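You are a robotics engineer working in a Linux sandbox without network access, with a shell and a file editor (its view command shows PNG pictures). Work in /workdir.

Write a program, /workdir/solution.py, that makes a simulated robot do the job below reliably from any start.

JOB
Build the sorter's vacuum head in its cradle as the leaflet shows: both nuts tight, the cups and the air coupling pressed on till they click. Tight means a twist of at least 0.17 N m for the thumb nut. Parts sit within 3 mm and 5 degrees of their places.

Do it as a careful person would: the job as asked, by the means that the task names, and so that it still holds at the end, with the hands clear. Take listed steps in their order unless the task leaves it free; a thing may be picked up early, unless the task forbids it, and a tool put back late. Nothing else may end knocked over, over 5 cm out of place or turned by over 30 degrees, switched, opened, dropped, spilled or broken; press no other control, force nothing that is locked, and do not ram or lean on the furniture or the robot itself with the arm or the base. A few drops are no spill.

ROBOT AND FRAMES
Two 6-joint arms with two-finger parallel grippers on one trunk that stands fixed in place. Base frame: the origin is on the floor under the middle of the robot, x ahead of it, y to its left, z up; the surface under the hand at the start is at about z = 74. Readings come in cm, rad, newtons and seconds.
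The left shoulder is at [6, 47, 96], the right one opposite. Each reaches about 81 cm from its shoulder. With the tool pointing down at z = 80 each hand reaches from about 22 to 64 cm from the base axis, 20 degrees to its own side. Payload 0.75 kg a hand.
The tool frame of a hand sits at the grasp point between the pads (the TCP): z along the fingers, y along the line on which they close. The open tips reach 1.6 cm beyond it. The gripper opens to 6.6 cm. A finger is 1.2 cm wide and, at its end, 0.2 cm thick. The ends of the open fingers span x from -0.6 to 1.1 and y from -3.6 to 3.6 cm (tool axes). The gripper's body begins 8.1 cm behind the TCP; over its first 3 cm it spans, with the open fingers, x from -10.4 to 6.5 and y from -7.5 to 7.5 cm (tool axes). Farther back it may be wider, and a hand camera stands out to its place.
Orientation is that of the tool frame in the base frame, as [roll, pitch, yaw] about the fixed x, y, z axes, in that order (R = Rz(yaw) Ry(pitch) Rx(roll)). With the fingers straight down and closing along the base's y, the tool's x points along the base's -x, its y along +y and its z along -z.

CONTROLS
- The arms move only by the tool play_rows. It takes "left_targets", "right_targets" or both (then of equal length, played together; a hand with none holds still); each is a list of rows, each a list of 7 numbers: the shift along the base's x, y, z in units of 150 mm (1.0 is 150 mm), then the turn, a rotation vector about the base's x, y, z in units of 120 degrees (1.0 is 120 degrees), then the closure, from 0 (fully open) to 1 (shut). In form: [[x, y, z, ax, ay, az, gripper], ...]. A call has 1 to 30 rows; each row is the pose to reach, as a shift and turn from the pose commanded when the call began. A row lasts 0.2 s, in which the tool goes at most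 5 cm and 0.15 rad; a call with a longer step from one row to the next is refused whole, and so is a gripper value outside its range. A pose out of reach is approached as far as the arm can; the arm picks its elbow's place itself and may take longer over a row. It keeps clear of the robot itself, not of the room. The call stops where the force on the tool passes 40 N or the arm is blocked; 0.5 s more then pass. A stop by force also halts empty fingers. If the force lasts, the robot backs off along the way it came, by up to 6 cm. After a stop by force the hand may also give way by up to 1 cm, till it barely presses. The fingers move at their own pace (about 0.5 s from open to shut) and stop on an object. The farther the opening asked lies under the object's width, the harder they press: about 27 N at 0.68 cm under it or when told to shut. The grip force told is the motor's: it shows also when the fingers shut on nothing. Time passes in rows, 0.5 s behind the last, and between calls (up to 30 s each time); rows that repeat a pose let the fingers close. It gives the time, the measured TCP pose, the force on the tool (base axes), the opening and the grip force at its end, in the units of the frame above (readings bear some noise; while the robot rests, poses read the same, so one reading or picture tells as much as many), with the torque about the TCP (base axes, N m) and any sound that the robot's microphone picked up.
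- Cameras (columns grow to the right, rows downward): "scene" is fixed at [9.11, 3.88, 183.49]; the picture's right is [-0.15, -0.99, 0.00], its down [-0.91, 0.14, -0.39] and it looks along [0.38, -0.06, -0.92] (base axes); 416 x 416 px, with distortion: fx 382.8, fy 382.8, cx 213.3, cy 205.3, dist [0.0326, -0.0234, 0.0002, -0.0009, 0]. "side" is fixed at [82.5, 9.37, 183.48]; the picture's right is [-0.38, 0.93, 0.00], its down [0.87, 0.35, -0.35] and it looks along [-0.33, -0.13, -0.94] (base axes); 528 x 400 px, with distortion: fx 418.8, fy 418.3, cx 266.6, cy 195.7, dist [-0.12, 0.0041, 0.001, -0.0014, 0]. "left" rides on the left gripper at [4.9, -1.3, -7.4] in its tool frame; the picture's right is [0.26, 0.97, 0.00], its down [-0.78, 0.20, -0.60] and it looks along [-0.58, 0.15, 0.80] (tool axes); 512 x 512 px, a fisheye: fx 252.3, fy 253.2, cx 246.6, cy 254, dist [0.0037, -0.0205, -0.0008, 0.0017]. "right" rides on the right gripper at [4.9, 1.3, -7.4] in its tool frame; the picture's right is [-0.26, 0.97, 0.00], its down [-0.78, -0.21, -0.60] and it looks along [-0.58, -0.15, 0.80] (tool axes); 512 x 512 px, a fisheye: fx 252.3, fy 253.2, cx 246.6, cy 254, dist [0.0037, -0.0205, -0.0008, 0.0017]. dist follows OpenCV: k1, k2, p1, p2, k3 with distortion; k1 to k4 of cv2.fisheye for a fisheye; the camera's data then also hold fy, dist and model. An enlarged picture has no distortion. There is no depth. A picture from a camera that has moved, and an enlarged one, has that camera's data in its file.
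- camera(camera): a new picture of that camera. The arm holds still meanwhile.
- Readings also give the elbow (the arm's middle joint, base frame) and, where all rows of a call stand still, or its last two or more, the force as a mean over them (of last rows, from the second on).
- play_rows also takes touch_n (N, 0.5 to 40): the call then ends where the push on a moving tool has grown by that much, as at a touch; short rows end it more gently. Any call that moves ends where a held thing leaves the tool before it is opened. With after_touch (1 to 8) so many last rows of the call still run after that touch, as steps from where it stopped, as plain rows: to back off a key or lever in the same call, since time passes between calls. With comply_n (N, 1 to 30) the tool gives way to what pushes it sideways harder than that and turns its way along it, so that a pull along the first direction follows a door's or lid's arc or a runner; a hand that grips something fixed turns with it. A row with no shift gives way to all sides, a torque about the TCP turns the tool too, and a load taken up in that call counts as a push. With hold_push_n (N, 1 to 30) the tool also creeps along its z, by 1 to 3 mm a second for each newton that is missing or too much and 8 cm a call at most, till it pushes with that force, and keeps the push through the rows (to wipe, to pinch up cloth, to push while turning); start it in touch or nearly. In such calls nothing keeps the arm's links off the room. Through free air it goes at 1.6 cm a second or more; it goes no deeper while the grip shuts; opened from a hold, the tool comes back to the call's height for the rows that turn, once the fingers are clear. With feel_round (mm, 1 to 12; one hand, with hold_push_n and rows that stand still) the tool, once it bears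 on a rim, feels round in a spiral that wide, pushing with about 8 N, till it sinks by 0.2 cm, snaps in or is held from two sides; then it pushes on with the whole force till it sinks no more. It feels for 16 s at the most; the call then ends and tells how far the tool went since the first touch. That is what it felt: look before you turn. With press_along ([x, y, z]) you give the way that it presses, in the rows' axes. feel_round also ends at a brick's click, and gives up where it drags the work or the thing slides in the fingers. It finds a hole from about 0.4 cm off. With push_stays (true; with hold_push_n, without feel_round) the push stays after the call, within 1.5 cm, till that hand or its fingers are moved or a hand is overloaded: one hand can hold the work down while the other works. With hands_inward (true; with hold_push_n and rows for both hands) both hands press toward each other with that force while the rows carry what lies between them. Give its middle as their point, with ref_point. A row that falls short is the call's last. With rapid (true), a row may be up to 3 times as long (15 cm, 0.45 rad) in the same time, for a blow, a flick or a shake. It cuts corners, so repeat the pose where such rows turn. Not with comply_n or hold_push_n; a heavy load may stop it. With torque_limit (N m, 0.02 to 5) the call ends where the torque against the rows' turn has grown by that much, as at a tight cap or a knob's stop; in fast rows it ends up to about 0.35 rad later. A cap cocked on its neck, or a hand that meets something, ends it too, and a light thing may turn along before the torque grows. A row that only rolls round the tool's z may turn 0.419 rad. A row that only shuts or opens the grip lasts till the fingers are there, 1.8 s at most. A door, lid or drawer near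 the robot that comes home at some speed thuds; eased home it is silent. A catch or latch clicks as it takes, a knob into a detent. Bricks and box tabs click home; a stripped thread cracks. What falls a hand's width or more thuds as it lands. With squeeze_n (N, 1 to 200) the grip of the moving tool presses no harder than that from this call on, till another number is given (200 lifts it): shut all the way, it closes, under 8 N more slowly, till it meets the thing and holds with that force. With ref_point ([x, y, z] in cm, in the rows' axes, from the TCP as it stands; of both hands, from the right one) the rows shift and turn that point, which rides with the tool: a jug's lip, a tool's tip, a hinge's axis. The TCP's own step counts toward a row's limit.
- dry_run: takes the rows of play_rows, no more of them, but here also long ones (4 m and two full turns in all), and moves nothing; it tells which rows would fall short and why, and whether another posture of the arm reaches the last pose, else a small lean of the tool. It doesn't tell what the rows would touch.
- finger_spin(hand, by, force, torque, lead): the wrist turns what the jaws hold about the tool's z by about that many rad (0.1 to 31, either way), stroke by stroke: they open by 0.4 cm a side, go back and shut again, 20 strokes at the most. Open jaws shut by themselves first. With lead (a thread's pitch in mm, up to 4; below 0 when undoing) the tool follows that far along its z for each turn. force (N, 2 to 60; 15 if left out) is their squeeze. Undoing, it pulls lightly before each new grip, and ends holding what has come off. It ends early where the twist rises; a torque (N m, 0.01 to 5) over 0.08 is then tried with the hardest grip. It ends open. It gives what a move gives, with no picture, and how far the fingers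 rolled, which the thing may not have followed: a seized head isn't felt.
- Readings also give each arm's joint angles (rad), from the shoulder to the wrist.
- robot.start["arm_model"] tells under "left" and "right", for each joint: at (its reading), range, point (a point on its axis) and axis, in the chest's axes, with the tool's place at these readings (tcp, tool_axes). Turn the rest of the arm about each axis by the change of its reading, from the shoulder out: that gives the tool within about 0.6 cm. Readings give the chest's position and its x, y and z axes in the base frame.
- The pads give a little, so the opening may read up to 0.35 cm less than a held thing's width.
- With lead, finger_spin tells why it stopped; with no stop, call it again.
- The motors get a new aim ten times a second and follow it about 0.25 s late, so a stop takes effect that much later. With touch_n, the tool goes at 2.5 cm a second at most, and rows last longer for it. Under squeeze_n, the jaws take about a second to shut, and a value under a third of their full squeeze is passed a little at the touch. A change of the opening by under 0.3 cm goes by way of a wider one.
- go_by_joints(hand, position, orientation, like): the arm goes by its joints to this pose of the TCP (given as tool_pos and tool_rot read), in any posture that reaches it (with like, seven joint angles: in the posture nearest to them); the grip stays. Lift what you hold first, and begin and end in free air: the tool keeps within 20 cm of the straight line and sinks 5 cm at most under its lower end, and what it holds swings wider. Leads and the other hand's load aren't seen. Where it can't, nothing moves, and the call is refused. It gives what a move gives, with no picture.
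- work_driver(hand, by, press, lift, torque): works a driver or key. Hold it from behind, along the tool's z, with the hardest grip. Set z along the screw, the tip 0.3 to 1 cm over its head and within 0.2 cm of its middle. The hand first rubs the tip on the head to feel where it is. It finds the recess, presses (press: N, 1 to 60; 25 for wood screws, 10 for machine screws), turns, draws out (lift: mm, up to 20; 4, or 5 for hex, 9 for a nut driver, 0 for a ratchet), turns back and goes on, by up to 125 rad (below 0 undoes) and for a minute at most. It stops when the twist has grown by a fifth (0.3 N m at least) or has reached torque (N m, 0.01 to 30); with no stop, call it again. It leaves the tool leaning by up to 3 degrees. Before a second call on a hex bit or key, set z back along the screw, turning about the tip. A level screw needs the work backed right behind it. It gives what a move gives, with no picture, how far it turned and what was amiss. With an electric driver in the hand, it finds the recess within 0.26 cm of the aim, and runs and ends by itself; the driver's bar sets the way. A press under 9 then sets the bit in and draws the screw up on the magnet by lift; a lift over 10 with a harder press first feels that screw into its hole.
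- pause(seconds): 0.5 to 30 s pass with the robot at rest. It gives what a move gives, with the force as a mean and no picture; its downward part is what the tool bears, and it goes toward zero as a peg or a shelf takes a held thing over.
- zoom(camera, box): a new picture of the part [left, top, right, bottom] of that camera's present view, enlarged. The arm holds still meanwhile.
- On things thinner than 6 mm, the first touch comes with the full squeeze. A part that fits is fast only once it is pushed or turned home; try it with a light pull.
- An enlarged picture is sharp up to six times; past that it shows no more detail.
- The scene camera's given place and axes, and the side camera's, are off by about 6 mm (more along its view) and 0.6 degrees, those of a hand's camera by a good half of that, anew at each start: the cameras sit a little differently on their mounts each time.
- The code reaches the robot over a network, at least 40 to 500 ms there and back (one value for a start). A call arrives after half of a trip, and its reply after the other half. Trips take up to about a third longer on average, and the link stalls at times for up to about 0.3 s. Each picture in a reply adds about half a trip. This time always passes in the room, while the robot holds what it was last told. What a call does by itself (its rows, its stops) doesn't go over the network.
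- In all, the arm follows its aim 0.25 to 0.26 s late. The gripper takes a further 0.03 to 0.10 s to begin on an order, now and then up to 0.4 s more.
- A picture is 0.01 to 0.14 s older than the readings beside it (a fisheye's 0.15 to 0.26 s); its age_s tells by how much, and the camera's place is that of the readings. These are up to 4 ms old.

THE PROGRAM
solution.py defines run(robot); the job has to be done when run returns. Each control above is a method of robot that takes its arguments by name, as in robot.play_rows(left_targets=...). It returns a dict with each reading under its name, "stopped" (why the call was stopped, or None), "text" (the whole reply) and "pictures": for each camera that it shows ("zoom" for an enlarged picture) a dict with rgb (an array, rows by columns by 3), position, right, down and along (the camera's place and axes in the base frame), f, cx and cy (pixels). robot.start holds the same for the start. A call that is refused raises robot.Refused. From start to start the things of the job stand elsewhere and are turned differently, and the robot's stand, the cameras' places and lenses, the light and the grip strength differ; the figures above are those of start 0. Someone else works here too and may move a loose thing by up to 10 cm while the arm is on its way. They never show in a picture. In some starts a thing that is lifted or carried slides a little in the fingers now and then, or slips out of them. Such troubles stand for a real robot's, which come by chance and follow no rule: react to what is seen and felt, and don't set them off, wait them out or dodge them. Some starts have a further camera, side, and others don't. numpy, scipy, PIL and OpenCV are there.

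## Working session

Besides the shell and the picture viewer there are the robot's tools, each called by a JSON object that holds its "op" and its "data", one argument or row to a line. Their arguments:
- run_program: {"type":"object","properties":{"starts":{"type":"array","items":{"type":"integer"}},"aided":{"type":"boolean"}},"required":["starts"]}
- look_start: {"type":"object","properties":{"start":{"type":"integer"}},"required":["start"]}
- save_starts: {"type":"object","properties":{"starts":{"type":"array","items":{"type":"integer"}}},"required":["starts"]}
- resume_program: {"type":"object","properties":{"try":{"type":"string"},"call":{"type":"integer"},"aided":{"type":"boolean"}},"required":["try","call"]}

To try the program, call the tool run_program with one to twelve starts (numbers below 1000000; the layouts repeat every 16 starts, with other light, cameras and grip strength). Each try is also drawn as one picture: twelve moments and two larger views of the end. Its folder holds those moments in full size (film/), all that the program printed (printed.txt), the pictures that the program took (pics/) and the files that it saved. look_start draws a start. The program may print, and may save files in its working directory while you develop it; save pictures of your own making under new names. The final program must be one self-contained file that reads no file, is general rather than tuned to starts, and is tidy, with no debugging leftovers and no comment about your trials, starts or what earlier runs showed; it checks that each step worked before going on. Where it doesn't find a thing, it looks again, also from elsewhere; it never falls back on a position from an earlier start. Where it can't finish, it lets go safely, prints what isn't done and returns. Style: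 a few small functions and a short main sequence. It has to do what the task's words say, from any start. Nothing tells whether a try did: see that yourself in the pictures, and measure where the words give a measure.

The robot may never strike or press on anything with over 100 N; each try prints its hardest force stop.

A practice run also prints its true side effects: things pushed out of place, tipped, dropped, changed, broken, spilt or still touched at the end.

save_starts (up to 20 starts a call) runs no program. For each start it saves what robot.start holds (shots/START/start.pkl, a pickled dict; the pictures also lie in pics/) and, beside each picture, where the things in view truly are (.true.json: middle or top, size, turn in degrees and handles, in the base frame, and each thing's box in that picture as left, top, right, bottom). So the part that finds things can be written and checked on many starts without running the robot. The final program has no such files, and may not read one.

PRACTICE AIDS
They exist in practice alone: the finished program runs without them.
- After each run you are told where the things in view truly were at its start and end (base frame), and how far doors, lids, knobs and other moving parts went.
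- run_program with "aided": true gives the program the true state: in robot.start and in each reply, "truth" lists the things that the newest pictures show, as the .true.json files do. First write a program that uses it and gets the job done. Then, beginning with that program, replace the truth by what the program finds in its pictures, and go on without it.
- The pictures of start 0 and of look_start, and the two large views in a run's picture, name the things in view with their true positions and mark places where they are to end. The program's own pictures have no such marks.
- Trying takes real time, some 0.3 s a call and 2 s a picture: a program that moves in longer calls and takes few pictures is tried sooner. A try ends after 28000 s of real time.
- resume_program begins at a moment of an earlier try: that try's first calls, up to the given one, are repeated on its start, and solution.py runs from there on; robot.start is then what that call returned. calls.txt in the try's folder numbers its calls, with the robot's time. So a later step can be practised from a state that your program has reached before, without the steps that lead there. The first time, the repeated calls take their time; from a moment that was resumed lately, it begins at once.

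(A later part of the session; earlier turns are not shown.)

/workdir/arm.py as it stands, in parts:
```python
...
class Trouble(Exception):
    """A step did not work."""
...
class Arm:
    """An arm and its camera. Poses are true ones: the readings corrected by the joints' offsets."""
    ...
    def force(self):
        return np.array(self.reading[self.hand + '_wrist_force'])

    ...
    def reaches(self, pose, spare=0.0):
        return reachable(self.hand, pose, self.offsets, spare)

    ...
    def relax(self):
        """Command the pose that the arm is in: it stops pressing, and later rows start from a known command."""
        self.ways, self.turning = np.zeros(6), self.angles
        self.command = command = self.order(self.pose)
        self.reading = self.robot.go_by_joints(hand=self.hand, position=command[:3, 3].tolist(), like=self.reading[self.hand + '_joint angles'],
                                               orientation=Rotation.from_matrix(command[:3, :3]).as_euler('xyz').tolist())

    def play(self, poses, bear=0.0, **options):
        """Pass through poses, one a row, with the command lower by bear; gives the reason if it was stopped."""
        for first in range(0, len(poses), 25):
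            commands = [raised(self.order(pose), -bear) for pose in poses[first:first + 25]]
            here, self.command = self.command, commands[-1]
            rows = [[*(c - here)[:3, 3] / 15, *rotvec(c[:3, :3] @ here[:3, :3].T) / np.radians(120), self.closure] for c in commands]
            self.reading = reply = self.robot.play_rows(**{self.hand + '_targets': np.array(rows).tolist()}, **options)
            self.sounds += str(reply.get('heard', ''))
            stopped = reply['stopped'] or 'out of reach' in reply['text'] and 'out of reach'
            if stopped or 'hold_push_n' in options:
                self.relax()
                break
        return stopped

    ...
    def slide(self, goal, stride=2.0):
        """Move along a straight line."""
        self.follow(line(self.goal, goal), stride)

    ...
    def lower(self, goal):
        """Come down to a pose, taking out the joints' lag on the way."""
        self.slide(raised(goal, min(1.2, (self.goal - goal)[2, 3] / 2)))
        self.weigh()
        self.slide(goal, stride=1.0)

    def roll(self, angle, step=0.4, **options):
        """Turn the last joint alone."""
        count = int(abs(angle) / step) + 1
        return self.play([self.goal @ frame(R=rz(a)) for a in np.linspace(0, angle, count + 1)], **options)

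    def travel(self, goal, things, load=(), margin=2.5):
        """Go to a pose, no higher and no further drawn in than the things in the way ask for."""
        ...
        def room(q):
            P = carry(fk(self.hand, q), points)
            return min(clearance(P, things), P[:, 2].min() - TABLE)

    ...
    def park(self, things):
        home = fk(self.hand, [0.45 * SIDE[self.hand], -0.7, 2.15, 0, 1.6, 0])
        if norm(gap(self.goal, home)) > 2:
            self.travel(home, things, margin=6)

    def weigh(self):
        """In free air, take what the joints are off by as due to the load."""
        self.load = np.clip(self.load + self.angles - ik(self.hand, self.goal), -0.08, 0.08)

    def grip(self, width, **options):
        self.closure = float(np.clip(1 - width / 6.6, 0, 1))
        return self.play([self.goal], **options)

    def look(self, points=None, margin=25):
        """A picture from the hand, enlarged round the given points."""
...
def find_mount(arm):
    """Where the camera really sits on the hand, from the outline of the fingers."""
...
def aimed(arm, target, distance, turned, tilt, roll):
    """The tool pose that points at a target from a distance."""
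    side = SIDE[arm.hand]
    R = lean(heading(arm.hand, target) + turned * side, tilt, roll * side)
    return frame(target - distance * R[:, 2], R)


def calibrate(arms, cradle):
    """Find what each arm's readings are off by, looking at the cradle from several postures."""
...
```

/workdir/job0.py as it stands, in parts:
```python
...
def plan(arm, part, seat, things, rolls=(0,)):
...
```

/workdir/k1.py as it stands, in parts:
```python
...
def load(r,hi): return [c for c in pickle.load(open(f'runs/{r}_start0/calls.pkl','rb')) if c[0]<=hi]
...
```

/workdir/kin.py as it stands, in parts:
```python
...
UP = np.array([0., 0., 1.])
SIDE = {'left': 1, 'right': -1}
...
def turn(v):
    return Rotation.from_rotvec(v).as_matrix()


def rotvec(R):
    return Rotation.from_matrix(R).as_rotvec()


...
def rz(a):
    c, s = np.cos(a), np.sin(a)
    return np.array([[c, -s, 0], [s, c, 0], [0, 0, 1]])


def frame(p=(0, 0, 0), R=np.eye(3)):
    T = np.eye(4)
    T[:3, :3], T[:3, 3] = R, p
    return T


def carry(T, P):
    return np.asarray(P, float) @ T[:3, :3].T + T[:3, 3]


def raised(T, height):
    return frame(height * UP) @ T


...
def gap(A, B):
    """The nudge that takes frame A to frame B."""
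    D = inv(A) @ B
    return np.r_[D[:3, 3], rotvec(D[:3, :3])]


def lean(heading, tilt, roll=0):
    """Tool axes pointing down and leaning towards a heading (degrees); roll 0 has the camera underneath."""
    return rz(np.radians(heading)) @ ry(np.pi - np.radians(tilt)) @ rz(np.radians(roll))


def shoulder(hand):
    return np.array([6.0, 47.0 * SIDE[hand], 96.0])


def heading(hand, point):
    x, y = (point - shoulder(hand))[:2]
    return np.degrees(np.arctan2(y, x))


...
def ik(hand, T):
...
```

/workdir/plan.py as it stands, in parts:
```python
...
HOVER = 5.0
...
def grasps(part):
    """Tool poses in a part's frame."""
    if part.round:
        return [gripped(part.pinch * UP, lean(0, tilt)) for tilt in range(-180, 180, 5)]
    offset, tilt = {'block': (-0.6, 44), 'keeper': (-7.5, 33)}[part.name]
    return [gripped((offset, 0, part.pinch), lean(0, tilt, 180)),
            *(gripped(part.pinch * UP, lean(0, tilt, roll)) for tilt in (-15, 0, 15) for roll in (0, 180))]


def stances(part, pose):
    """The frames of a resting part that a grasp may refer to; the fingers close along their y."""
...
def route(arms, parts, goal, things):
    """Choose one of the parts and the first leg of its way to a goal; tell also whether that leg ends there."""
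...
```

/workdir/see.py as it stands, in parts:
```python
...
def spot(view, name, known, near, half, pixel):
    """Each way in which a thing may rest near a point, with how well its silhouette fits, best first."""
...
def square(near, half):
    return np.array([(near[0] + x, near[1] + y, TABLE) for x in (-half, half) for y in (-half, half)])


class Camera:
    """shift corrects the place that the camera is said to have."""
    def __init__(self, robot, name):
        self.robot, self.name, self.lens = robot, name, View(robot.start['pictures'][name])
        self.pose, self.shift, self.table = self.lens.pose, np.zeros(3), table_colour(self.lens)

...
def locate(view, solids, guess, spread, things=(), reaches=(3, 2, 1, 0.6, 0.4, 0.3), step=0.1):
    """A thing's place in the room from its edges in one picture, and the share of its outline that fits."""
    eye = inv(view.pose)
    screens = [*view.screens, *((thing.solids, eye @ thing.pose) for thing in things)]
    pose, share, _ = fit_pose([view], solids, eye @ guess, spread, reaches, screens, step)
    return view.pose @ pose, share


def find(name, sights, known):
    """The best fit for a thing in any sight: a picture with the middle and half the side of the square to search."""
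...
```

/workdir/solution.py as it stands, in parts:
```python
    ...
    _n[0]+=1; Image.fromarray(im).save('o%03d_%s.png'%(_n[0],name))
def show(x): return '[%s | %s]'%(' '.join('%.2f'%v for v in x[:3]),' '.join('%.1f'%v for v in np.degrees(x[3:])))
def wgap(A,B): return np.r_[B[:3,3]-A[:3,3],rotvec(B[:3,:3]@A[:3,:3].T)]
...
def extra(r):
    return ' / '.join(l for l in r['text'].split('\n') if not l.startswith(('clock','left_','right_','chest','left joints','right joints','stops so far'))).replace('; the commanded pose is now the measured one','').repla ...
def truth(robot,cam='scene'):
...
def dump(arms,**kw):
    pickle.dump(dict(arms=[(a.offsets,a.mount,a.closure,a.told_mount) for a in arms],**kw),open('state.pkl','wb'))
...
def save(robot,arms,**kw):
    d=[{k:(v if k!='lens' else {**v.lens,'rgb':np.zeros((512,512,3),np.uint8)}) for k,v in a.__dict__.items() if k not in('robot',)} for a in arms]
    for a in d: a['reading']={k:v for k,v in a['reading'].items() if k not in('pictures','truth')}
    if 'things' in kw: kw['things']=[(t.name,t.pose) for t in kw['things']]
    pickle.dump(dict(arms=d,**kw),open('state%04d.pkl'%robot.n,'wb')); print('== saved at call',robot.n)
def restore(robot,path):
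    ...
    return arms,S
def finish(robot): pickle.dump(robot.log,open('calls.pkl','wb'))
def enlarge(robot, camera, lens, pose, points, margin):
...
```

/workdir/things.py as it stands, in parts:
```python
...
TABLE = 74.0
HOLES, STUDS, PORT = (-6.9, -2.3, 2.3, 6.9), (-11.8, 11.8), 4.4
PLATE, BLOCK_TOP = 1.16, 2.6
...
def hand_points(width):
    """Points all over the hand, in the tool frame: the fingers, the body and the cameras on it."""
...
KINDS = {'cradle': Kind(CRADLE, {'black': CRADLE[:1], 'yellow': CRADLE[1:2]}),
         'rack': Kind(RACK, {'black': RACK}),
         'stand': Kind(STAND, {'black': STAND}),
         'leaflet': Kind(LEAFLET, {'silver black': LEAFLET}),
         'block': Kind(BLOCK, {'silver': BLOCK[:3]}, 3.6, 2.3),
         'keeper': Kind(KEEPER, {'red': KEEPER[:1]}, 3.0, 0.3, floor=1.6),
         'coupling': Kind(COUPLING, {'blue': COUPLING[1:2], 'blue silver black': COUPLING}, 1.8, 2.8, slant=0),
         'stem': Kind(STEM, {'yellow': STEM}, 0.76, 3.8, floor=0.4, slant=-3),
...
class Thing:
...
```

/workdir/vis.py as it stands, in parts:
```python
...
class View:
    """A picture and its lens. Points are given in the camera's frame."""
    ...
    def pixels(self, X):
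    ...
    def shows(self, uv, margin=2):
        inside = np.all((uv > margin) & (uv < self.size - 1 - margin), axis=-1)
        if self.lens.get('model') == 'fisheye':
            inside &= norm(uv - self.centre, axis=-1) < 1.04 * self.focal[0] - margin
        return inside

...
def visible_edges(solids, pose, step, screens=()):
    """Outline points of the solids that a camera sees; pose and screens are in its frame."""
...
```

```bash
cd /workdir && export OMP_NUM_THREADS=1 OPENBLAS_NUM_THREADS=1; sed -i "s/'block': (-0.6, 44)/'block': (-0.6, 40)/" plan.py
cat > job.py <<'E'


# ---------------------------------------------------------------- handling a part

# rise: how far above its seat a part first meets it; push: in newtons; clicks: whether it snaps home.
Fit = collections.namedtuple('Fit', 'rise push clicks')
FITS = {'block': Fit(1.42, 8, False), 'coupling': Fit(1.2, 12, True), 'stem': Fit(1.8, 8, False),
        'keeper': Fit(4.0, 6, False), 'nut': Fit(1.1, 6, False), 'cup': Fit(1.2, 14, True)}


def without(things, *those):
    return [thing for thing in things if thing not in those]


def close_look(arm, part, *poses, margin=30):
    return arm.look(np.vstack([carry(pose, part.points) for pose in poses]) if part.round else None, margin)


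def inspect(arm, part, things):
    """Measure how a loose part rests, from close by."""
    others, guesses = without(things, part), [(0.03, part.pose)]
    view = close_look(arm, part, part.pose, margin=55)
    if part.round:
        fits = spot(view, part.name, others, part.middle, 2.5, 0.08)
        if fits[0][0] < 0.2:
            raise Trouble(f'the {part.name} is not where it was')
        for attitude in (1, 0, -1):
            guesses += [(0.5 * (score - fits[0][0]), pose) for score, pose in fits if round(pose[2, 2]) == attitude][:2]
    results = []
    for bonus, guess in guesses:
        up = guess[2, :3] ** 2
        pose, share = locate(view, part.solids, guess, [*(0.7 - 0.67 * up), *(0.004 + 0.1 * up)], others)
        results.append((share + bonus, pose))
    share, pose = max(results, key=lambda result: result[0])
    note('inspect', part.name, show(wgap(part.pose, pose)), ' '.join('%.2f%s' % (s, 'LU^'[[0, -1, 1].index(round(p[2, 2]))]) for s, p in results), 'spot %.2f' % (fits[0][0] if part.round else 0)); snap(view, [(part.solids, pose)], 'inspect')  #D
    if share < 0.55:
        raise Trouble(f'the {part.name} is not where it was')
    part.pose = pose


def take(arm, part, stance, grasp):
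    """Grip a part and lift it; gives its frame in the tool's."""
    pose = stance @ grasp
    pose = raised(pose, max(0, TABLE + 0.05 - carry(pose, hand_points(0))[:, 2].min()))
    arm.grip(part.width + 1.4, squeeze_n=200)
    arm.slide(raised(pose, HOVER))
    arm.lower(pose)
    say(arm, 'down', pose)  #D
    arm.grip(0)
    say(arm, 'shut', pose)  #D
    if not 0.55 * part.width < arm.width < part.width + 0.3:
        raise Trouble(f'the fingers missed the {part.name}')
    held = inv(arm.pose) @ stance
    held[1, 3] = 0
    arm.slide(raised(pose, HOVER + 1))
    arm.weigh()
    return held


def bring(arm, part, held, pose, things):
    arm.travel(pose @ inv(held), without(things, part), carry(held, part.points))
    if arm.width < 0.4 * part.width:
        raise Trouble(f'the {part.name} slipped out of the fingers')


def let_go(arm, part):
    arm.load[:] = 0
    arm.relax()
    arm.grip(max(arm.width, part.width) + 0.8)
    arm.slide(raised(arm.goal, HOVER))
    arm.grip(6.6)


def put_down(arm, part, held, pose, things):
    bring(arm, part, held, raised(pose, HOVER), things)
    arm.lower(raised(pose, -0.1) @ inv(held))
    say(arm, 'put', pose @ inv(held))  #D
    part.pose = pose
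    let_go(arm, part)


def line_up(arm, part, held, seat, base, things):
    """From one picture: the part's frame in the tool's, and the seat's place as this arm knows the room."""
    view = close_look(arm, part, arm.pose @ held, seat, margin=60)
    slip = [0.2, 0.05, 0.2, 0.02, 0.08, 0.005] if part.round else [0.5, 0.1, 0.3, 0.03, 0.1, 0.01]
    part.pose, share = locate(view, part.solids, arm.pose @ held, slip, reaches=(5, 3, 2, 1, 0.6, 0.4, 0.3))
    seen, fits = locate(view, base.solids, base.pose, [0.3, 0.3, 0.1, 0.002, 0.002, 0.005], above(things, base) + [part], step=0.15)
    note('line_up held %.2f' % share, show(gap(held, inv(arm.pose) @ part.pose)), 'base %.2f' % fits, show(wgap(base.pose, seen))); snap(view, [(part.solids, part.pose), (base.solids, seen)], 'lineup')  #D
    if share < 0.45:
        raise Trouble(f'the {part.name} has shifted in the fingers')
    return inv(arm.pose) @ part.pose, seen @ inv(base.pose) @ seat if fits > 0.5 else seat


def above(things, base):
    return [thing for thing in things if thing.fixed and thing.at[2] > base.at[2] + 0.5]


def press_home(arm, part, pose):
    """Press the held part down to a tool pose, feeling for the way in where it bears on a rim."""
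    rise, push, clicks = FITS[part.name]
    arm.sounds = ''
    for feel in (clicks, True, False):
        if feel:
            arm.play([arm.goal] * 3, hold_push_n=push, press_along=[0, 0, -1], feel_round=3)
        else:
            arm.play([arm.goal] * int(6 + 3 * rise), hold_push_n=push, press_along=[0, 0, -1])
        say(arm, 'felt' if feel else 'pushed', pose, arm.last)  #D
        if arm.width < 0.4 * part.width:
            raise Trouble(f'the {part.name} slipped out of the fingers')
        if arm.sounds if clicks else (arm.pose - pose)[2, 3] < 0.2 * rise:
            return True
    return False


def insert(arm, part, held, seat, base, things):
    rise = FITS[part.name].rise
    bring(arm, part, held, raised(seat, rise + 3.5), things)
    for _ in range(3):
        arm.lower(raised(seat, rise + 1.2) @ inv(held))
        held, aim = line_up(arm, part, held, seat, base, things)
        arm.lower(raised(aim, rise + 0.2) @ inv(held))
        say(arm, 'near', raised(aim, rise + 0.2) @ inv(held))  #D
        if press_home(arm, part, aim @ inv(held)):
            part.pose = seat
            return
        arm.slide(raised(seat, rise + 3) @ inv(held))
    raise Trouble(f'the {part.name} does not go in')


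def seated(arm, part, seat, base, things):
    """Look whether a part sits at its seat, and note where it is."""
    rise, others = FITS[part.name].rise, without(above(things, base), part)
    view = close_look(arm, part, seat, raised(seat, rise), margin=60)
    screens = [thing for thing in others if thing.name != 'stem' or part.name != 'cup'] + [base]
    spread = [0.15, 0.15, 0.3, 0.04, 0.04, 0.005]
    fits = [locate(view, part.solids, raised(seat, z), spread, screens, (1.5, 1, 0.6, 0.4, 0.3)) for z in np.arange(0, rise + 0.3, 0.35)]
    pose, share = max(fits, key=lambda fit: fit[1])
    seen, _ = locate(view, base.solids, base.pose, [0.3, 0.3, 0.1, 0.002, 0.002, 0.005], others + [Thing(part.name, pose)], step=0.15)
    part.pose = base.pose @ inv(seen) @ pose
    off = gap(seat, part.pose)
    note('seated', part.name, '%.2f' % share, show(off), 'base %.2f' % _, show(wgap(base.pose, seen)), [round(f[1], 2) for f in fits]); snap(view, [(part.solids, pose), (base.solids, seen)], 'seated')  #D
    if share < 0.45:
        raise Trouble(f'the {part.name} is not to be seen at its place')
    return norm(off[:2]) < 0.3 and off[2] < 0.25 and norm(off[3:5]) < 0.08


# ---------------------------------------------------------------- turning a nut

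def nut_hold(arm, nut, roll):
    """The tool pose that rolls about a nut's middle, as upright as the arm can reach."""
    at = nut.at + 1.6 * UP
    poses = (frame(at, lean(heading(arm.hand, at), tilt) @ rz(roll)) @ frame(-0.9 * UP) for tilt in range(6, 16))
    return next(pose for pose in poses if arm.reaches(pose, 0.02))


def straddle(arm, nut, roll):
    """Open the fingers and set them round the nut anew."""
    arm.grip(3.5)
    arm.slide(raised(arm.goal, 2.5))
    arm.roll(roll - ik(arm.hand, arm.goal)[5])
    arm.slide(raised(nut_hold(arm, nut, roll), 2.5))
    arm.lower(nut_hold(arm, nut, roll))
    arm.ways[:5] = 0
    say(arm, 'straddle', arm.goal)  #D


def run_down(arm, nut, fresh):
    """Turn a nut with light strokes until the twist rises."""
    straddle(arm, nut, -1.3)
    for stroke in range(30):
        arm.grip(0, squeeze_n=10)
        if arm.width < 1.5:
            raise Trouble('the fingers missed the nut')
        stopped = arm.roll(2.6, 0.2, bear=0.5 * (fresh and stroke < 3), torque_limit=0.22)
        say(arm, 'stroke %d twist %.2f' % (stroke, arm.twist), arm.goal, arm.last)  #D
        if stopped or arm.twist > 0.17:
            return
        arm.grip(3.5)
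        arm.roll(-2.6)
    raise Trouble('the nut does not run down')


def firm_up(arm, nut):
    """Twist a nut in small steps with a hard grip; tells whether it held out against well over the twist asked for."""
    straddle(arm, nut, -0.4)
    arm.grip(0, squeeze_n=24)
    twists = []
    while len(twists) < 6 or len(twists) < 16 and max(twists[-3:]) > 0.25:
        if arm.roll(0.05) or arm.width < 1.5:
            break
        twists.append(arm.twist)
        if np.sum(np.greater(twists, 0.3)) >= 4:
            break
    note('firm', np.round(twists, 2))  #D
    arm.relax()
    return np.sum(np.greater(twists, 0.3)) >= 4


# ---------------------------------------------------------------- the work bench

LOOSE = ['keeper', 'block', 'coupling'] + 4 * ['stem'] + 4 * ['cup'] + 2 * ['nut']


class Bench:
    """The robot, and what it knows of the things in front of it."""

    def __init__(self, robot):
        self.arms, self.things = [Arm(robot, hand) for hand in SIDE], []
        self.cameras = [Camera(robot, name) for name in ('scene', 'side') if name in robot.start['pictures']]

    def named(self, name, fixed=True):
        return [thing for thing in self.things if thing.name == name and thing.fixed == fixed]

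    def clear(self, but=None):
        for arm in without(self.arms, but):
            arm.park(self.things)

    def room_sights(self):
        wide = [(camera.look(), np.array([55, 0]), 45) for camera in self.cameras]
        return wide, [(camera.look(square(near, 16), 6), np.array(near), 16)
                      for camera in self.cameras for near in itertools.product((38, 70), (-48, -16, 16, 48))]

    def hand_sights(self):
        sights = []
        for arm in self.arms:
            for x, y in ((38, 40), (62, 36), (50, 16), (36, 8)):
                near = np.array([x, y * SIDE[arm.hand], TABLE])
                arm.travel(aimed(arm, near, 26, 0, 15, 0), self.things, margin=6)
                sights.append((arm.look(), near, 20))
            arm.park(self.things)
        return sights

    def set_up(self):
        """Find the cradle, and by it correct the arms and the cameras."""
        self.clear()
        for arm in self.arms:
            find_mount(arm)
        fits = [find('cradle', [(camera.look(), np.array([55, 0]), 45)], []) for camera in self.cameras]
        cradle, score = max(fits, key=lambda fit: fit[1])
        if score < 0.5:
            cradle, score = find('cradle', self.hand_sights(), [])
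        if score < 0.4:
            raise Trouble('the cradle is not to be seen')
        cradle = Thing('cradle', calibrate(self.arms, cradle.pose))
        for camera, (seen, score) in zip(self.cameras, fits):
            camera.shift = (cradle.at - seen.at) * (score > 0.5)
        note('cradle', cradle.at, [c.shift for c in self.cameras], [np.degrees(a.offsets).round(1) for a in self.arms])  #D
        cradle.fixed, self.things = True, [cradle]
        self.survey()

    def survey(self, needed=None, doubt=False):
        """Find all loose parts anew; the hands look too where the room's cameras leave doubt."""
        self.clear()
        wide, near = self.room_sights()
        if not self.sort_out(wide, near, needed) or doubt:
            sights = self.hand_sights()
            self.sort_out(wide + sights, near + sights, needed)

    def sort_out(self, wide, near, needed):
        """Find the parts in the sights; tells whether the ones needed were found."""
        self.things = [thing for thing in self.things if thing.fixed]
        wanted, missing = collections.Counter(LOOSE) - collections.Counter(thing.name for thing in self.things), set()
        self.furnish('leaflet', wide, carry(self.things[0].pose, (0, 25, 0)), 16)
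        for name in wanted.elements():
            part, score = find(name, wide if KINDS[name].slant is None else near, self.things)
            note('found', name, part.at, '%.2f' % score, 'up %.1f' % part.pose[2, 2], 'yaw %.0f' % np.degrees(np.arctan2(part.pose[1, 0], part.pose[0, 0])))  #D
            if score < 0.42:
                missing.add(name)
                continue
            self.things.append(part)
            if name == 'keeper' and not self.named('stand'):
                self.things.append(Thing('stand', part.pose))
                self.things[-1].fixed = True
            if name == 'stem':
                self.furnish('rack', wide, part.at, 12)
        return needed not in missing if needed else not missing

    def furnish(self, name, wide, near, half):
        """Find something that stays where it is, unless it is known already."""
        if not self.named(name):
            thing, score = find(name, [(view, near, half) for view, _, _ in wide], self.things)
            note('furnish', name, thing.at, '%.2f' % score)  #D
            thing.fixed = True
            self.things += [thing] * (score > 0.45)

    def move(self, parts, goal, base):
        """Take one of the parts a leg further towards its goal; gives the arm and the part once it is there."""
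        part, (_, arm, grasp, source, target), last = route(self.arms, parts, goal, self.things)
        note('route', part.name, part.at, arm.hand, 'tilt %.0f' % np.degrees(np.arccos(-(source @ grasp)[2, 2])), np.degrees(ik(arm.hand, source @ grasp)).round(), '->', target[:3, 3], np.degrees(ik(arm.hand, target @ grasp)).round(), last, '%.1f' % _)  #D
        self.clear(but=arm)
        arm.travel(raised(source @ grasp, HOVER), self.things)
        inspect(arm, part, self.things)
        stance = min(stances(part, part.pose), key=lambda stance: norm(gap(source, stance)[3:]))
        off = gap(source, stance)
        if norm(off[:3]) > 1.5 or norm(off[3:]) > 0.25 or not arm.reaches(stance @ grasp):
            return None, part
        held = take(arm, part, stance, grasp)
        try:
            if not last:
                put_down(arm, part, held, target, self.things)
                return None, part
            insert(arm, part, held, target, base, self.things)
        except Trouble:
            if arm.width > 0.4 * part.width:
                arm.slide(raised(arm.goal, 3))
                put_down(arm, part, held, stance, self.things)
            raise
        let_go(arm, part)
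        return arm, part

    def back_off(self):
        """Open the hands, lift them and take them out of the way."""
        for arm in self.arms:
            for _ in range(3):
                try:
                    arm.load[:] = 0
                    if arm.closure:
                        arm.grip(min(arm.width + 1, 6.6), squeeze_n=200)
                        arm.slide(raised(arm.goal, 4))
                        arm.grip(6.6)
                    arm.park(self.things)
                    break
                except Trouble as trouble:
                    print(trouble)

    def fit(self, name, base, at):
        """Bring a part of this name to its seat on a base, and see that it is there."""
        seat, troubles = base.pose @ frame(at), 0
        goal = self.tipped(seat) if name == 'block' else seat
        for _ in range(14):
            try:
                if not self.named(name, fixed=False):
                    raise Trouble(f'no {name} is to be seen')
                arm, part = self.move(self.named(name, fixed=False), goal, base)
                if arm and seated(arm, part, seat, base, self.things):
                    part.pose, part.fixed = part.pose if name == 'block' else seat, True
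                    return part
            except Trouble as trouble:
                print(trouble)
                troubles += 1
                self.back_off()
                if troubles > 5:
                    break
                self.survey(name, doubt=troubles == 3)
        raise Trouble(f'a {name} could not be brought to its place')

    def tipped(self, seat):
        """The block's seat, tipped towards the robot as far as the left arm needs to reach it."""
        grasp = grasps(Thing('block', seat))[0]
        poses = [seat @ frame((0, -1.8, 0), turn([a, 0, 0])) @ frame((0, 1.8, 0)) for a in np.radians(np.arange(11))]
        return next((pose for pose in poses if self.arms[0].reaches(pose @ grasp, 0.01)), poses[-1])

    def tighten(self, nut, block):
        arm = min(self.arms, key=lambda arm: norm(nut.at - shoulder(arm.hand)))
        nut.pose = seat = raised(nut.pose, block.at[2] + KEEPER_TOP - nut.at[2])
        self.clear(but=arm)
        arm.travel(raised(nut_hold(arm, nut, -1.3), 3), self.things)
        for attempt in range(8):
            run_down(arm, nut, fresh=attempt == 0)
            if firm_up(arm, nut):
                let_go(arm, nut)
                if seated(arm, nut, seat, block, self.things):
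                    nut.pose = seat
                    return
                nut.pose = seat
        raise Trouble('a nut is not tight')


KEEPER_TOP = 3.1


def build(bench):
    bench.set_up()
    checkpoint(bench, 'setup')  #D
    block = bench.fit('block', bench.named('cradle')[0], (0, 0, PLATE))
    checkpoint(bench, 'block')  #D
    bench.fit('coupling', block, (0, PORT, 1.45))
    checkpoint(bench, 'coupling')  #D
    for x in HOLES:
        bench.fit('stem', block, (x, 0, 0.8))
        checkpoint(bench, 'stem')  #D
    bench.fit('keeper', block, (0, 0, BLOCK_TOP))
    checkpoint(bench, 'keeper')  #D
    for x in STUDS:
        bench.tighten(bench.fit('nut', block, (x, 0, KEEPER_TOP + 0.6)), block)
        checkpoint(bench, 'nut')  #D
    for x in HOLES:
        bench.fit('cup', block, (x, 0, 5.4))
        checkpoint(bench, 'cup')  #D


def run(robot):
    robot = Timed(robot)  #D
    bench = Bench(robot)
    try:
        build(bench)
        print('The vacuum head is built.')
    except Trouble as trouble:
        print(f'The vacuum head is not finished: {trouble}.')
    except Enough: pass  #D
    finally: finish(robot)  #D
    bench.back_off()
E
sed -i "s/            self.sounds += str(reply.get('heard', ''))/&\n            self.last = reply  #D/" arm.py
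cat > dbg.py <<'E'


import pickle, time, os, copy
from PIL import Image
np.set_printoptions(precision=2,suppress=True,linewidth=170)
_n=[0]; _log=open('log.txt','w'); _robot=[None]
def note(*a): print('%4d %4.0f'%(_robot[0].n,_robot[0].clock),*a,file=_log,flush=True)
_print=print
def print(*a,**k):
    if 'file' not in k: note('!!',*a); a=('[%d t=%.0f]'%(_robot[0].n,_robot[0].clock),*a)
    _print(*a,**k)
def snap(view,items,name):
    im=view.lens['rgb'].copy()
    for k,(solids,pose) in enumerate(items):
        pose=inv(view.pose)@pose
        rows=visible_edges(solids,pose,0.1 if view.focal[0]>500 else 0.3,getattr(view,'screens',()))
        uv=view.pixels(carry(pose,rows[:,:3]))
        for u,v in uv[view.shows(uv)]: im[int(round(v)),int(round(u))]=[(255,0,255),(0,255,255),(255,255,0),(255,128,0)][k%4]
    _n[0]+=1; f='o%04d_%s'%(_robot[0].n,name); Image.fromarray(im).save(f+'.jpg',quality=88)
    if KEEP: pickle.dump(dict(lens={k:v for k,v in view.lens.items() if k!='rgb'},png=cv2.imencode('.png',view.lens['rgb'])[1],pose=view.pose,table=view.table,screens=[p for _,p in view.screens],width=getattr(view,'width',6.6),poses=[p for _,p in items],things=[(t.name,t.pose,t.fixed) for t in _bench[0].things]),open(f+'.pkl','wb'))
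def show(x): return '[%s | %s]'%(' '.join('%.2f'%v for v in x[:3]),' '.join('%.1f'%v for v in np.degrees(x[3:])))
def wgap(A,B): return np.r_[B[:3,3]-A[:3,3],rotvec(B[:3,:3]@A[:3,:3].T)]
def say(arm,tag,goal=None,reply=None):
    r=arm.reading; h=arm.hand
    note(tag,h[0],arm.pose[:3,3] if goal is None else show(wgap(goal,arm.pose)),'F',np.round(r[h+'_wrist_force']).astype(int),'w',r[h+'_width'],extra(reply or r))
def extra(r):
    return ' / '.join(l for l in r['text'].split('\n') if not l.startswith(('clock','left_','right_','chest','left joints','right joints','stops so far','head pan'))).replace('; the commanded pose is now the measured one','').replace('the right tool went since the first touch','went').replace('the left tool went since the first touch','went').replace('it sank and bears again, or is held from two sides','SANK').replace(' hand)',')')
class Timed:
    def __init__(s,r): s.r=r; s.t={}; s.start=r.start; s.Refused=r.Refused; s.n=0; s.log=[]; s.clock=0; _robot[0]=s
    def __getattr__(s,k):
        f=getattr(s.r,k)
        def g(**kw):
            t=time.time(); out=f(**kw); a=s.t.setdefault(k,[0,0]); a[0]+=1; a[1]+=time.time()-t; s.n+=1; s.clock=out.get('clock',s.clock)
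            if 'heard' in out: note('heard',out['heard'])
            s.log.append((s.n,k,kw,{a:b for a,b in out.items() if a not in('pictures','truth')})); return out
        return g
class Enough(Exception): pass
_bench=[None]; _init=Bench.__init__
def _init2(s,robot): _bench[0]=s; _init(s,robot)
Bench.__init__=_init2
_look=Arm.look
def _look2(s,*a,**k):
    v=_look(s,*a,**k); v.width=s.width; return v
Arm.look=_look2
def state_of(bench):
    def cam(c): return dict(name=c.name,lens={**c.lens.lens,'rgb':c.lens.lens['rgb'].shape},pose=c.pose,shift=c.shift,table=c.table)
    arms=[{**{k:v for k,v in a.__dict__.items() if k not in('robot','camera','last')},'camera':cam(a.camera),'reading':{k:v for k,v in a.reading.items() if k not in('pictures','truth')}} for a in bench.arms]
    return dict(arms=arms,cameras=[cam(c) for c in bench.cameras],things=[(t.name,t.pose,t.fixed) for t in bench.things])
def checkpoint(bench,name):
    n=_robot[0].n; pickle.dump(state_of(bench),open('state%04d.pkl'%n,'wb')); note('== done',name,'real %.0f'%(time.time()-_t0))
    if name==STOP: raise Enough()
def restore(robot,path):
    S=pickle.load(open(path,'rb')); robot.n=int(path[-8:-4]); b=Bench.__new__(Bench); _bench[0]=b
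    def cam(d):
        c=Camera.__new__(Camera); c.__dict__.update(d); c.robot=robot; c.lens=View({**d['lens'],'rgb':np.zeros(d['lens']['rgb'],np.uint8)}); return c
    b.cameras=[cam(d) for d in S['cameras']]; b.arms=[]; b.things=[]
    for d in S['arms']:
        a=Arm.__new__(Arm); a.__dict__.update(d); a.robot=robot; a.camera=cam(d['camera']); b.arms.append(a)
    for name,pose,fixed in S['things']: b.things.append(Thing(name,pose)); b.things[-1].fixed=fixed
    return b
def finish(robot): pickle.dump(robot.log,open('calls.pkl','wb')); note('times',{k:(v[0],round(v[1])) for k,v in robot.t.items()},'real %.0f'%(time.time()-_t0),'cpu %.0f'%time.process_time())
_t0=time.time(); KEEP=True; STOP=None
E
cat > build.sh <<'E'
#!/bin/bash
# build.sh [extra files...] : debug build -> solution.py ; STOP=name stops after that checkpoint
cd /workdir; cat kin.py vis.py things.py see.py arm.py plan.py job.py dbg.py "$@" > solution.py
[ -n "$STOP" ] && echo "STOP='$STOP'" >> solution.py
python -m py_compile solution.py && wc -l solution.py
E
cat > final.sh <<'E'
#!/bin/bash
cd /workdir; cat kin.py vis.py things.py see.py arm.py plan.py job.py | grep -v '#D$' > solution.py; python -m py_compile solution.py && wc -l solution.py
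E
chmod +x final.sh; STOP=block ./build.sh; df -h /workdir | tail -1; du -sh runs
```

```text
1342 solution.py
/dev/vda        252G  2.3G   79G   3% /
786M	runs
```

{"op": "run_program", "data": {
  "starts": [0,3]
}}

```text
start 0: the program crashed; ended at 82 s after 49 calls; force stops 0; side effects: none; picture: runs/024_start0/film.png
truly, at the start (base frame, cm): manifold block middle [41.1, 28.8, 76.4], turned -159.0 degrees; brass stem middle [63.0, -23.0, 77.3], turned -90.0 degrees; brass stem middle [63.0, -27.5, 77.3], turned -90.0 degrees; brass stem middle [63.0, -32.0, 77.3], turned -90.0 degrees; brass stem middle [63.0, -36.5, 77.3], turned -90.0 degrees; keeper plate middle [63.0, 33.0, 75.8], turned -90.0 degrees; suction cup middle [48.9, -31.8, 75.3], turned -180.0 degrees; suction cup middle [42.6, -8.8, 75.3], turned -57.0 degrees; suction cup middle [68.4, -46.1, 75.3], turned 12.0 degrees; suction cup middle [57.4, -23.7, 75.3], turned 107.0 degrees; thumb nut middle [72.1, -34.2, 75.1], turned 6.0 degrees; thumb nut middle [50.8, 10.0, 75.1], turned 170.0 degrees; air coupling middle [43.0, -30.0, 76.1], turned 42.0 degrees
truly, at the end (base frame, cm): manifold block middle [41.1, 28.8, 76.4], turned -159.0 degrees; brass stem middle [63.0, -23.0, 77.3], turned -90.0 degrees; brass stem middle [63.0, -27.5, 77.3], turned -90.0 degrees; brass stem middle [63.0, -32.0, 77.3], turned -90.0 degrees; brass stem middle [63.0, -36.5, 77.3], turned -90.0 degrees; keeper plate middle [63.0, 33.0, 75.8], turned -90.0 degrees; suction cup middle [48.9, -31.8, 75.3], turned -180.0 degrees; suction cup middle [42.6, -8.8, 75.3], turned -57.0 degrees; suction cup middle [68.4, -46.1, 75.3], turned 12.0 degrees; suction cup middle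 [57.4, -23.7, 75.3], turned 107.0 degrees; thumb nut middle [72.1, -34.2, 75.1], turned 6.0 degrees; thumb nut middle [50.8, 10.0, 75.1], turned 170.0 degrees; air coupling middle [43.0, -30.0, 76.1], turned 42.0 degrees
Traceback (most recent call last):
  File "solution.py", line 1273, in run
    build(bench)
    ~~~~~^^^^^^^
  File "solution.py", line 1250, in build
    bench.set_up()
    ~~~~~~~~~~~~^^
  File "solution.py", line 1126, in set_up
    self.survey()
    ~~~~~~~~~~~^^
  File "solution.py", line 1132, in survey
    if not self.sort_out(wide, near, needed) or doubt:
           ~~~~~~~~~~~~~^^^^^^^^^^^^^^^^^^^^
  File "solution.py", line 1140, in sort_out
    self.furnish('leaflet', wide, carry(self.things[0].pose, (0, 25, 0)), 16)
    ~~~~~~~~~~~~^^^^^^^^^^^^^^^^^^^^^^^^^^^^^^^^^^^^^^^^^^^^^^^^^^^^^^^^^^^^^
  File "solution.py", line 1161, in furnish
    self.things += [thing] * (score > 0.45)
                   ~~~~~~~~^~~~~~~~~~~~~~~~
TypeError: can't multiply sequence by non-int of type 'numpy.bool'

start 3: the program crashed; ended at 73 s after 48 calls; force stops 0; side effects: none; picture: runs/024_start3/film.png
truly, at the start (base frame, cm): manifold block middle [42.4, 31.0, 76.4], turned -66.0 degrees; brass stem middle [63.0, -23.0, 77.3], turned -90.0 degrees; brass stem middle [63.0, -27.5, 77.3], turned -90.0 degrees; brass stem middle [63.0, -32.0, 77.3], turned -90.0 degrees; brass stem middle [63.0, -36.5, 77.3], turned -90.0 degrees; keeper plate middle [63.0, 33.0, 75.8], turned -90.0 degrees; suction cup middle [42.4, -5.2, 75.3], turned 123.0 degrees; suction cup middle [69.0, -16.0, 75.3], turned -117.0 degrees; suction cup middle [51.1, -1.8, 75.3], turned -162.0 degrees; suction cup middle [55.3, -42.3, 75.3], turned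 101.0 degrees; thumb nut middle [55.6, -31.5, 75.1], turned -156.0 degrees; thumb nut middle [44.5, -42.0, 75.1], turned -74.0 degrees; air coupling middle [63.6, -49.9, 76.1], turned 63.0 degrees
truly, at the end (base frame, cm): manifold block middle [42.4, 31.0, 76.4], turned -66.0 degrees; brass stem middle [63.0, -23.0, 77.3], turned -90.0 degrees; brass stem middle [63.0, -27.5, 77.3], turned -90.0 degrees; brass stem middle [63.0, -32.0, 77.3], turned -90.0 degrees; brass stem middle [63.0, -36.5, 77.3], turned -90.0 degrees; keeper plate middle [63.0, 33.0, 75.8], turned -90.0 degrees; suction cup middle [42.4, -5.2, 75.3], turned 123.0 degrees; suction cup middle [69.0, -16.0, 75.3], turned -117.0 degrees; suction cup middle [51.1, -1.8, 75.3], turned -162.0 degrees; suction cup middle [55.3, -42.3, 75.3], turned 101.0 degrees; thumb nut middle [55.6, -31.5, 75.1], turned -156.0 degrees; thumb nut middle [44.5, -42.0, 75.1], turned -74.0 degrees; air coupling middle [63.6, -49.9, 76.1], turned 63.0 degrees
Traceback (most recent call last):
  File "solution.py", line 1273, in run
    build(bench)
    ~~~~~^^^^^^^
  File "solution.py", line 1250, in build
    bench.set_up()
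    ~~~~~~~~~~~~^^
  File "solution.py", line 1126, in set_up
    self.survey()
    ~~~~~~~~~~~^^
  File "solution.py", line 1132, in survey
    if not self.sort_out(wide, near, needed) or doubt:
           ~~~~~~~~~~~~~^^^^^^^^^^^^^^^^^^^^
  File "solution.py", line 1140, in sort_out
    self.furnish('leaflet', wide, carry(self.things[0].pose, (0, 25, 0)), 16)
    ~~~~~~~~~~~~^^^^^^^^^^^^^^^^^^^^^^^^^^^^^^^^^^^^^^^^^^^^^^^^^^^^^^^^^^^^^
  File "solution.py", line 1161, in furnish
    self.things += [thing] * (score > 0.45)
                   ~~~~~~~~^~~~~~~~~~~~~~~~
TypeError: can't multiply sequence by non-int of type 'numpy.bool'
```

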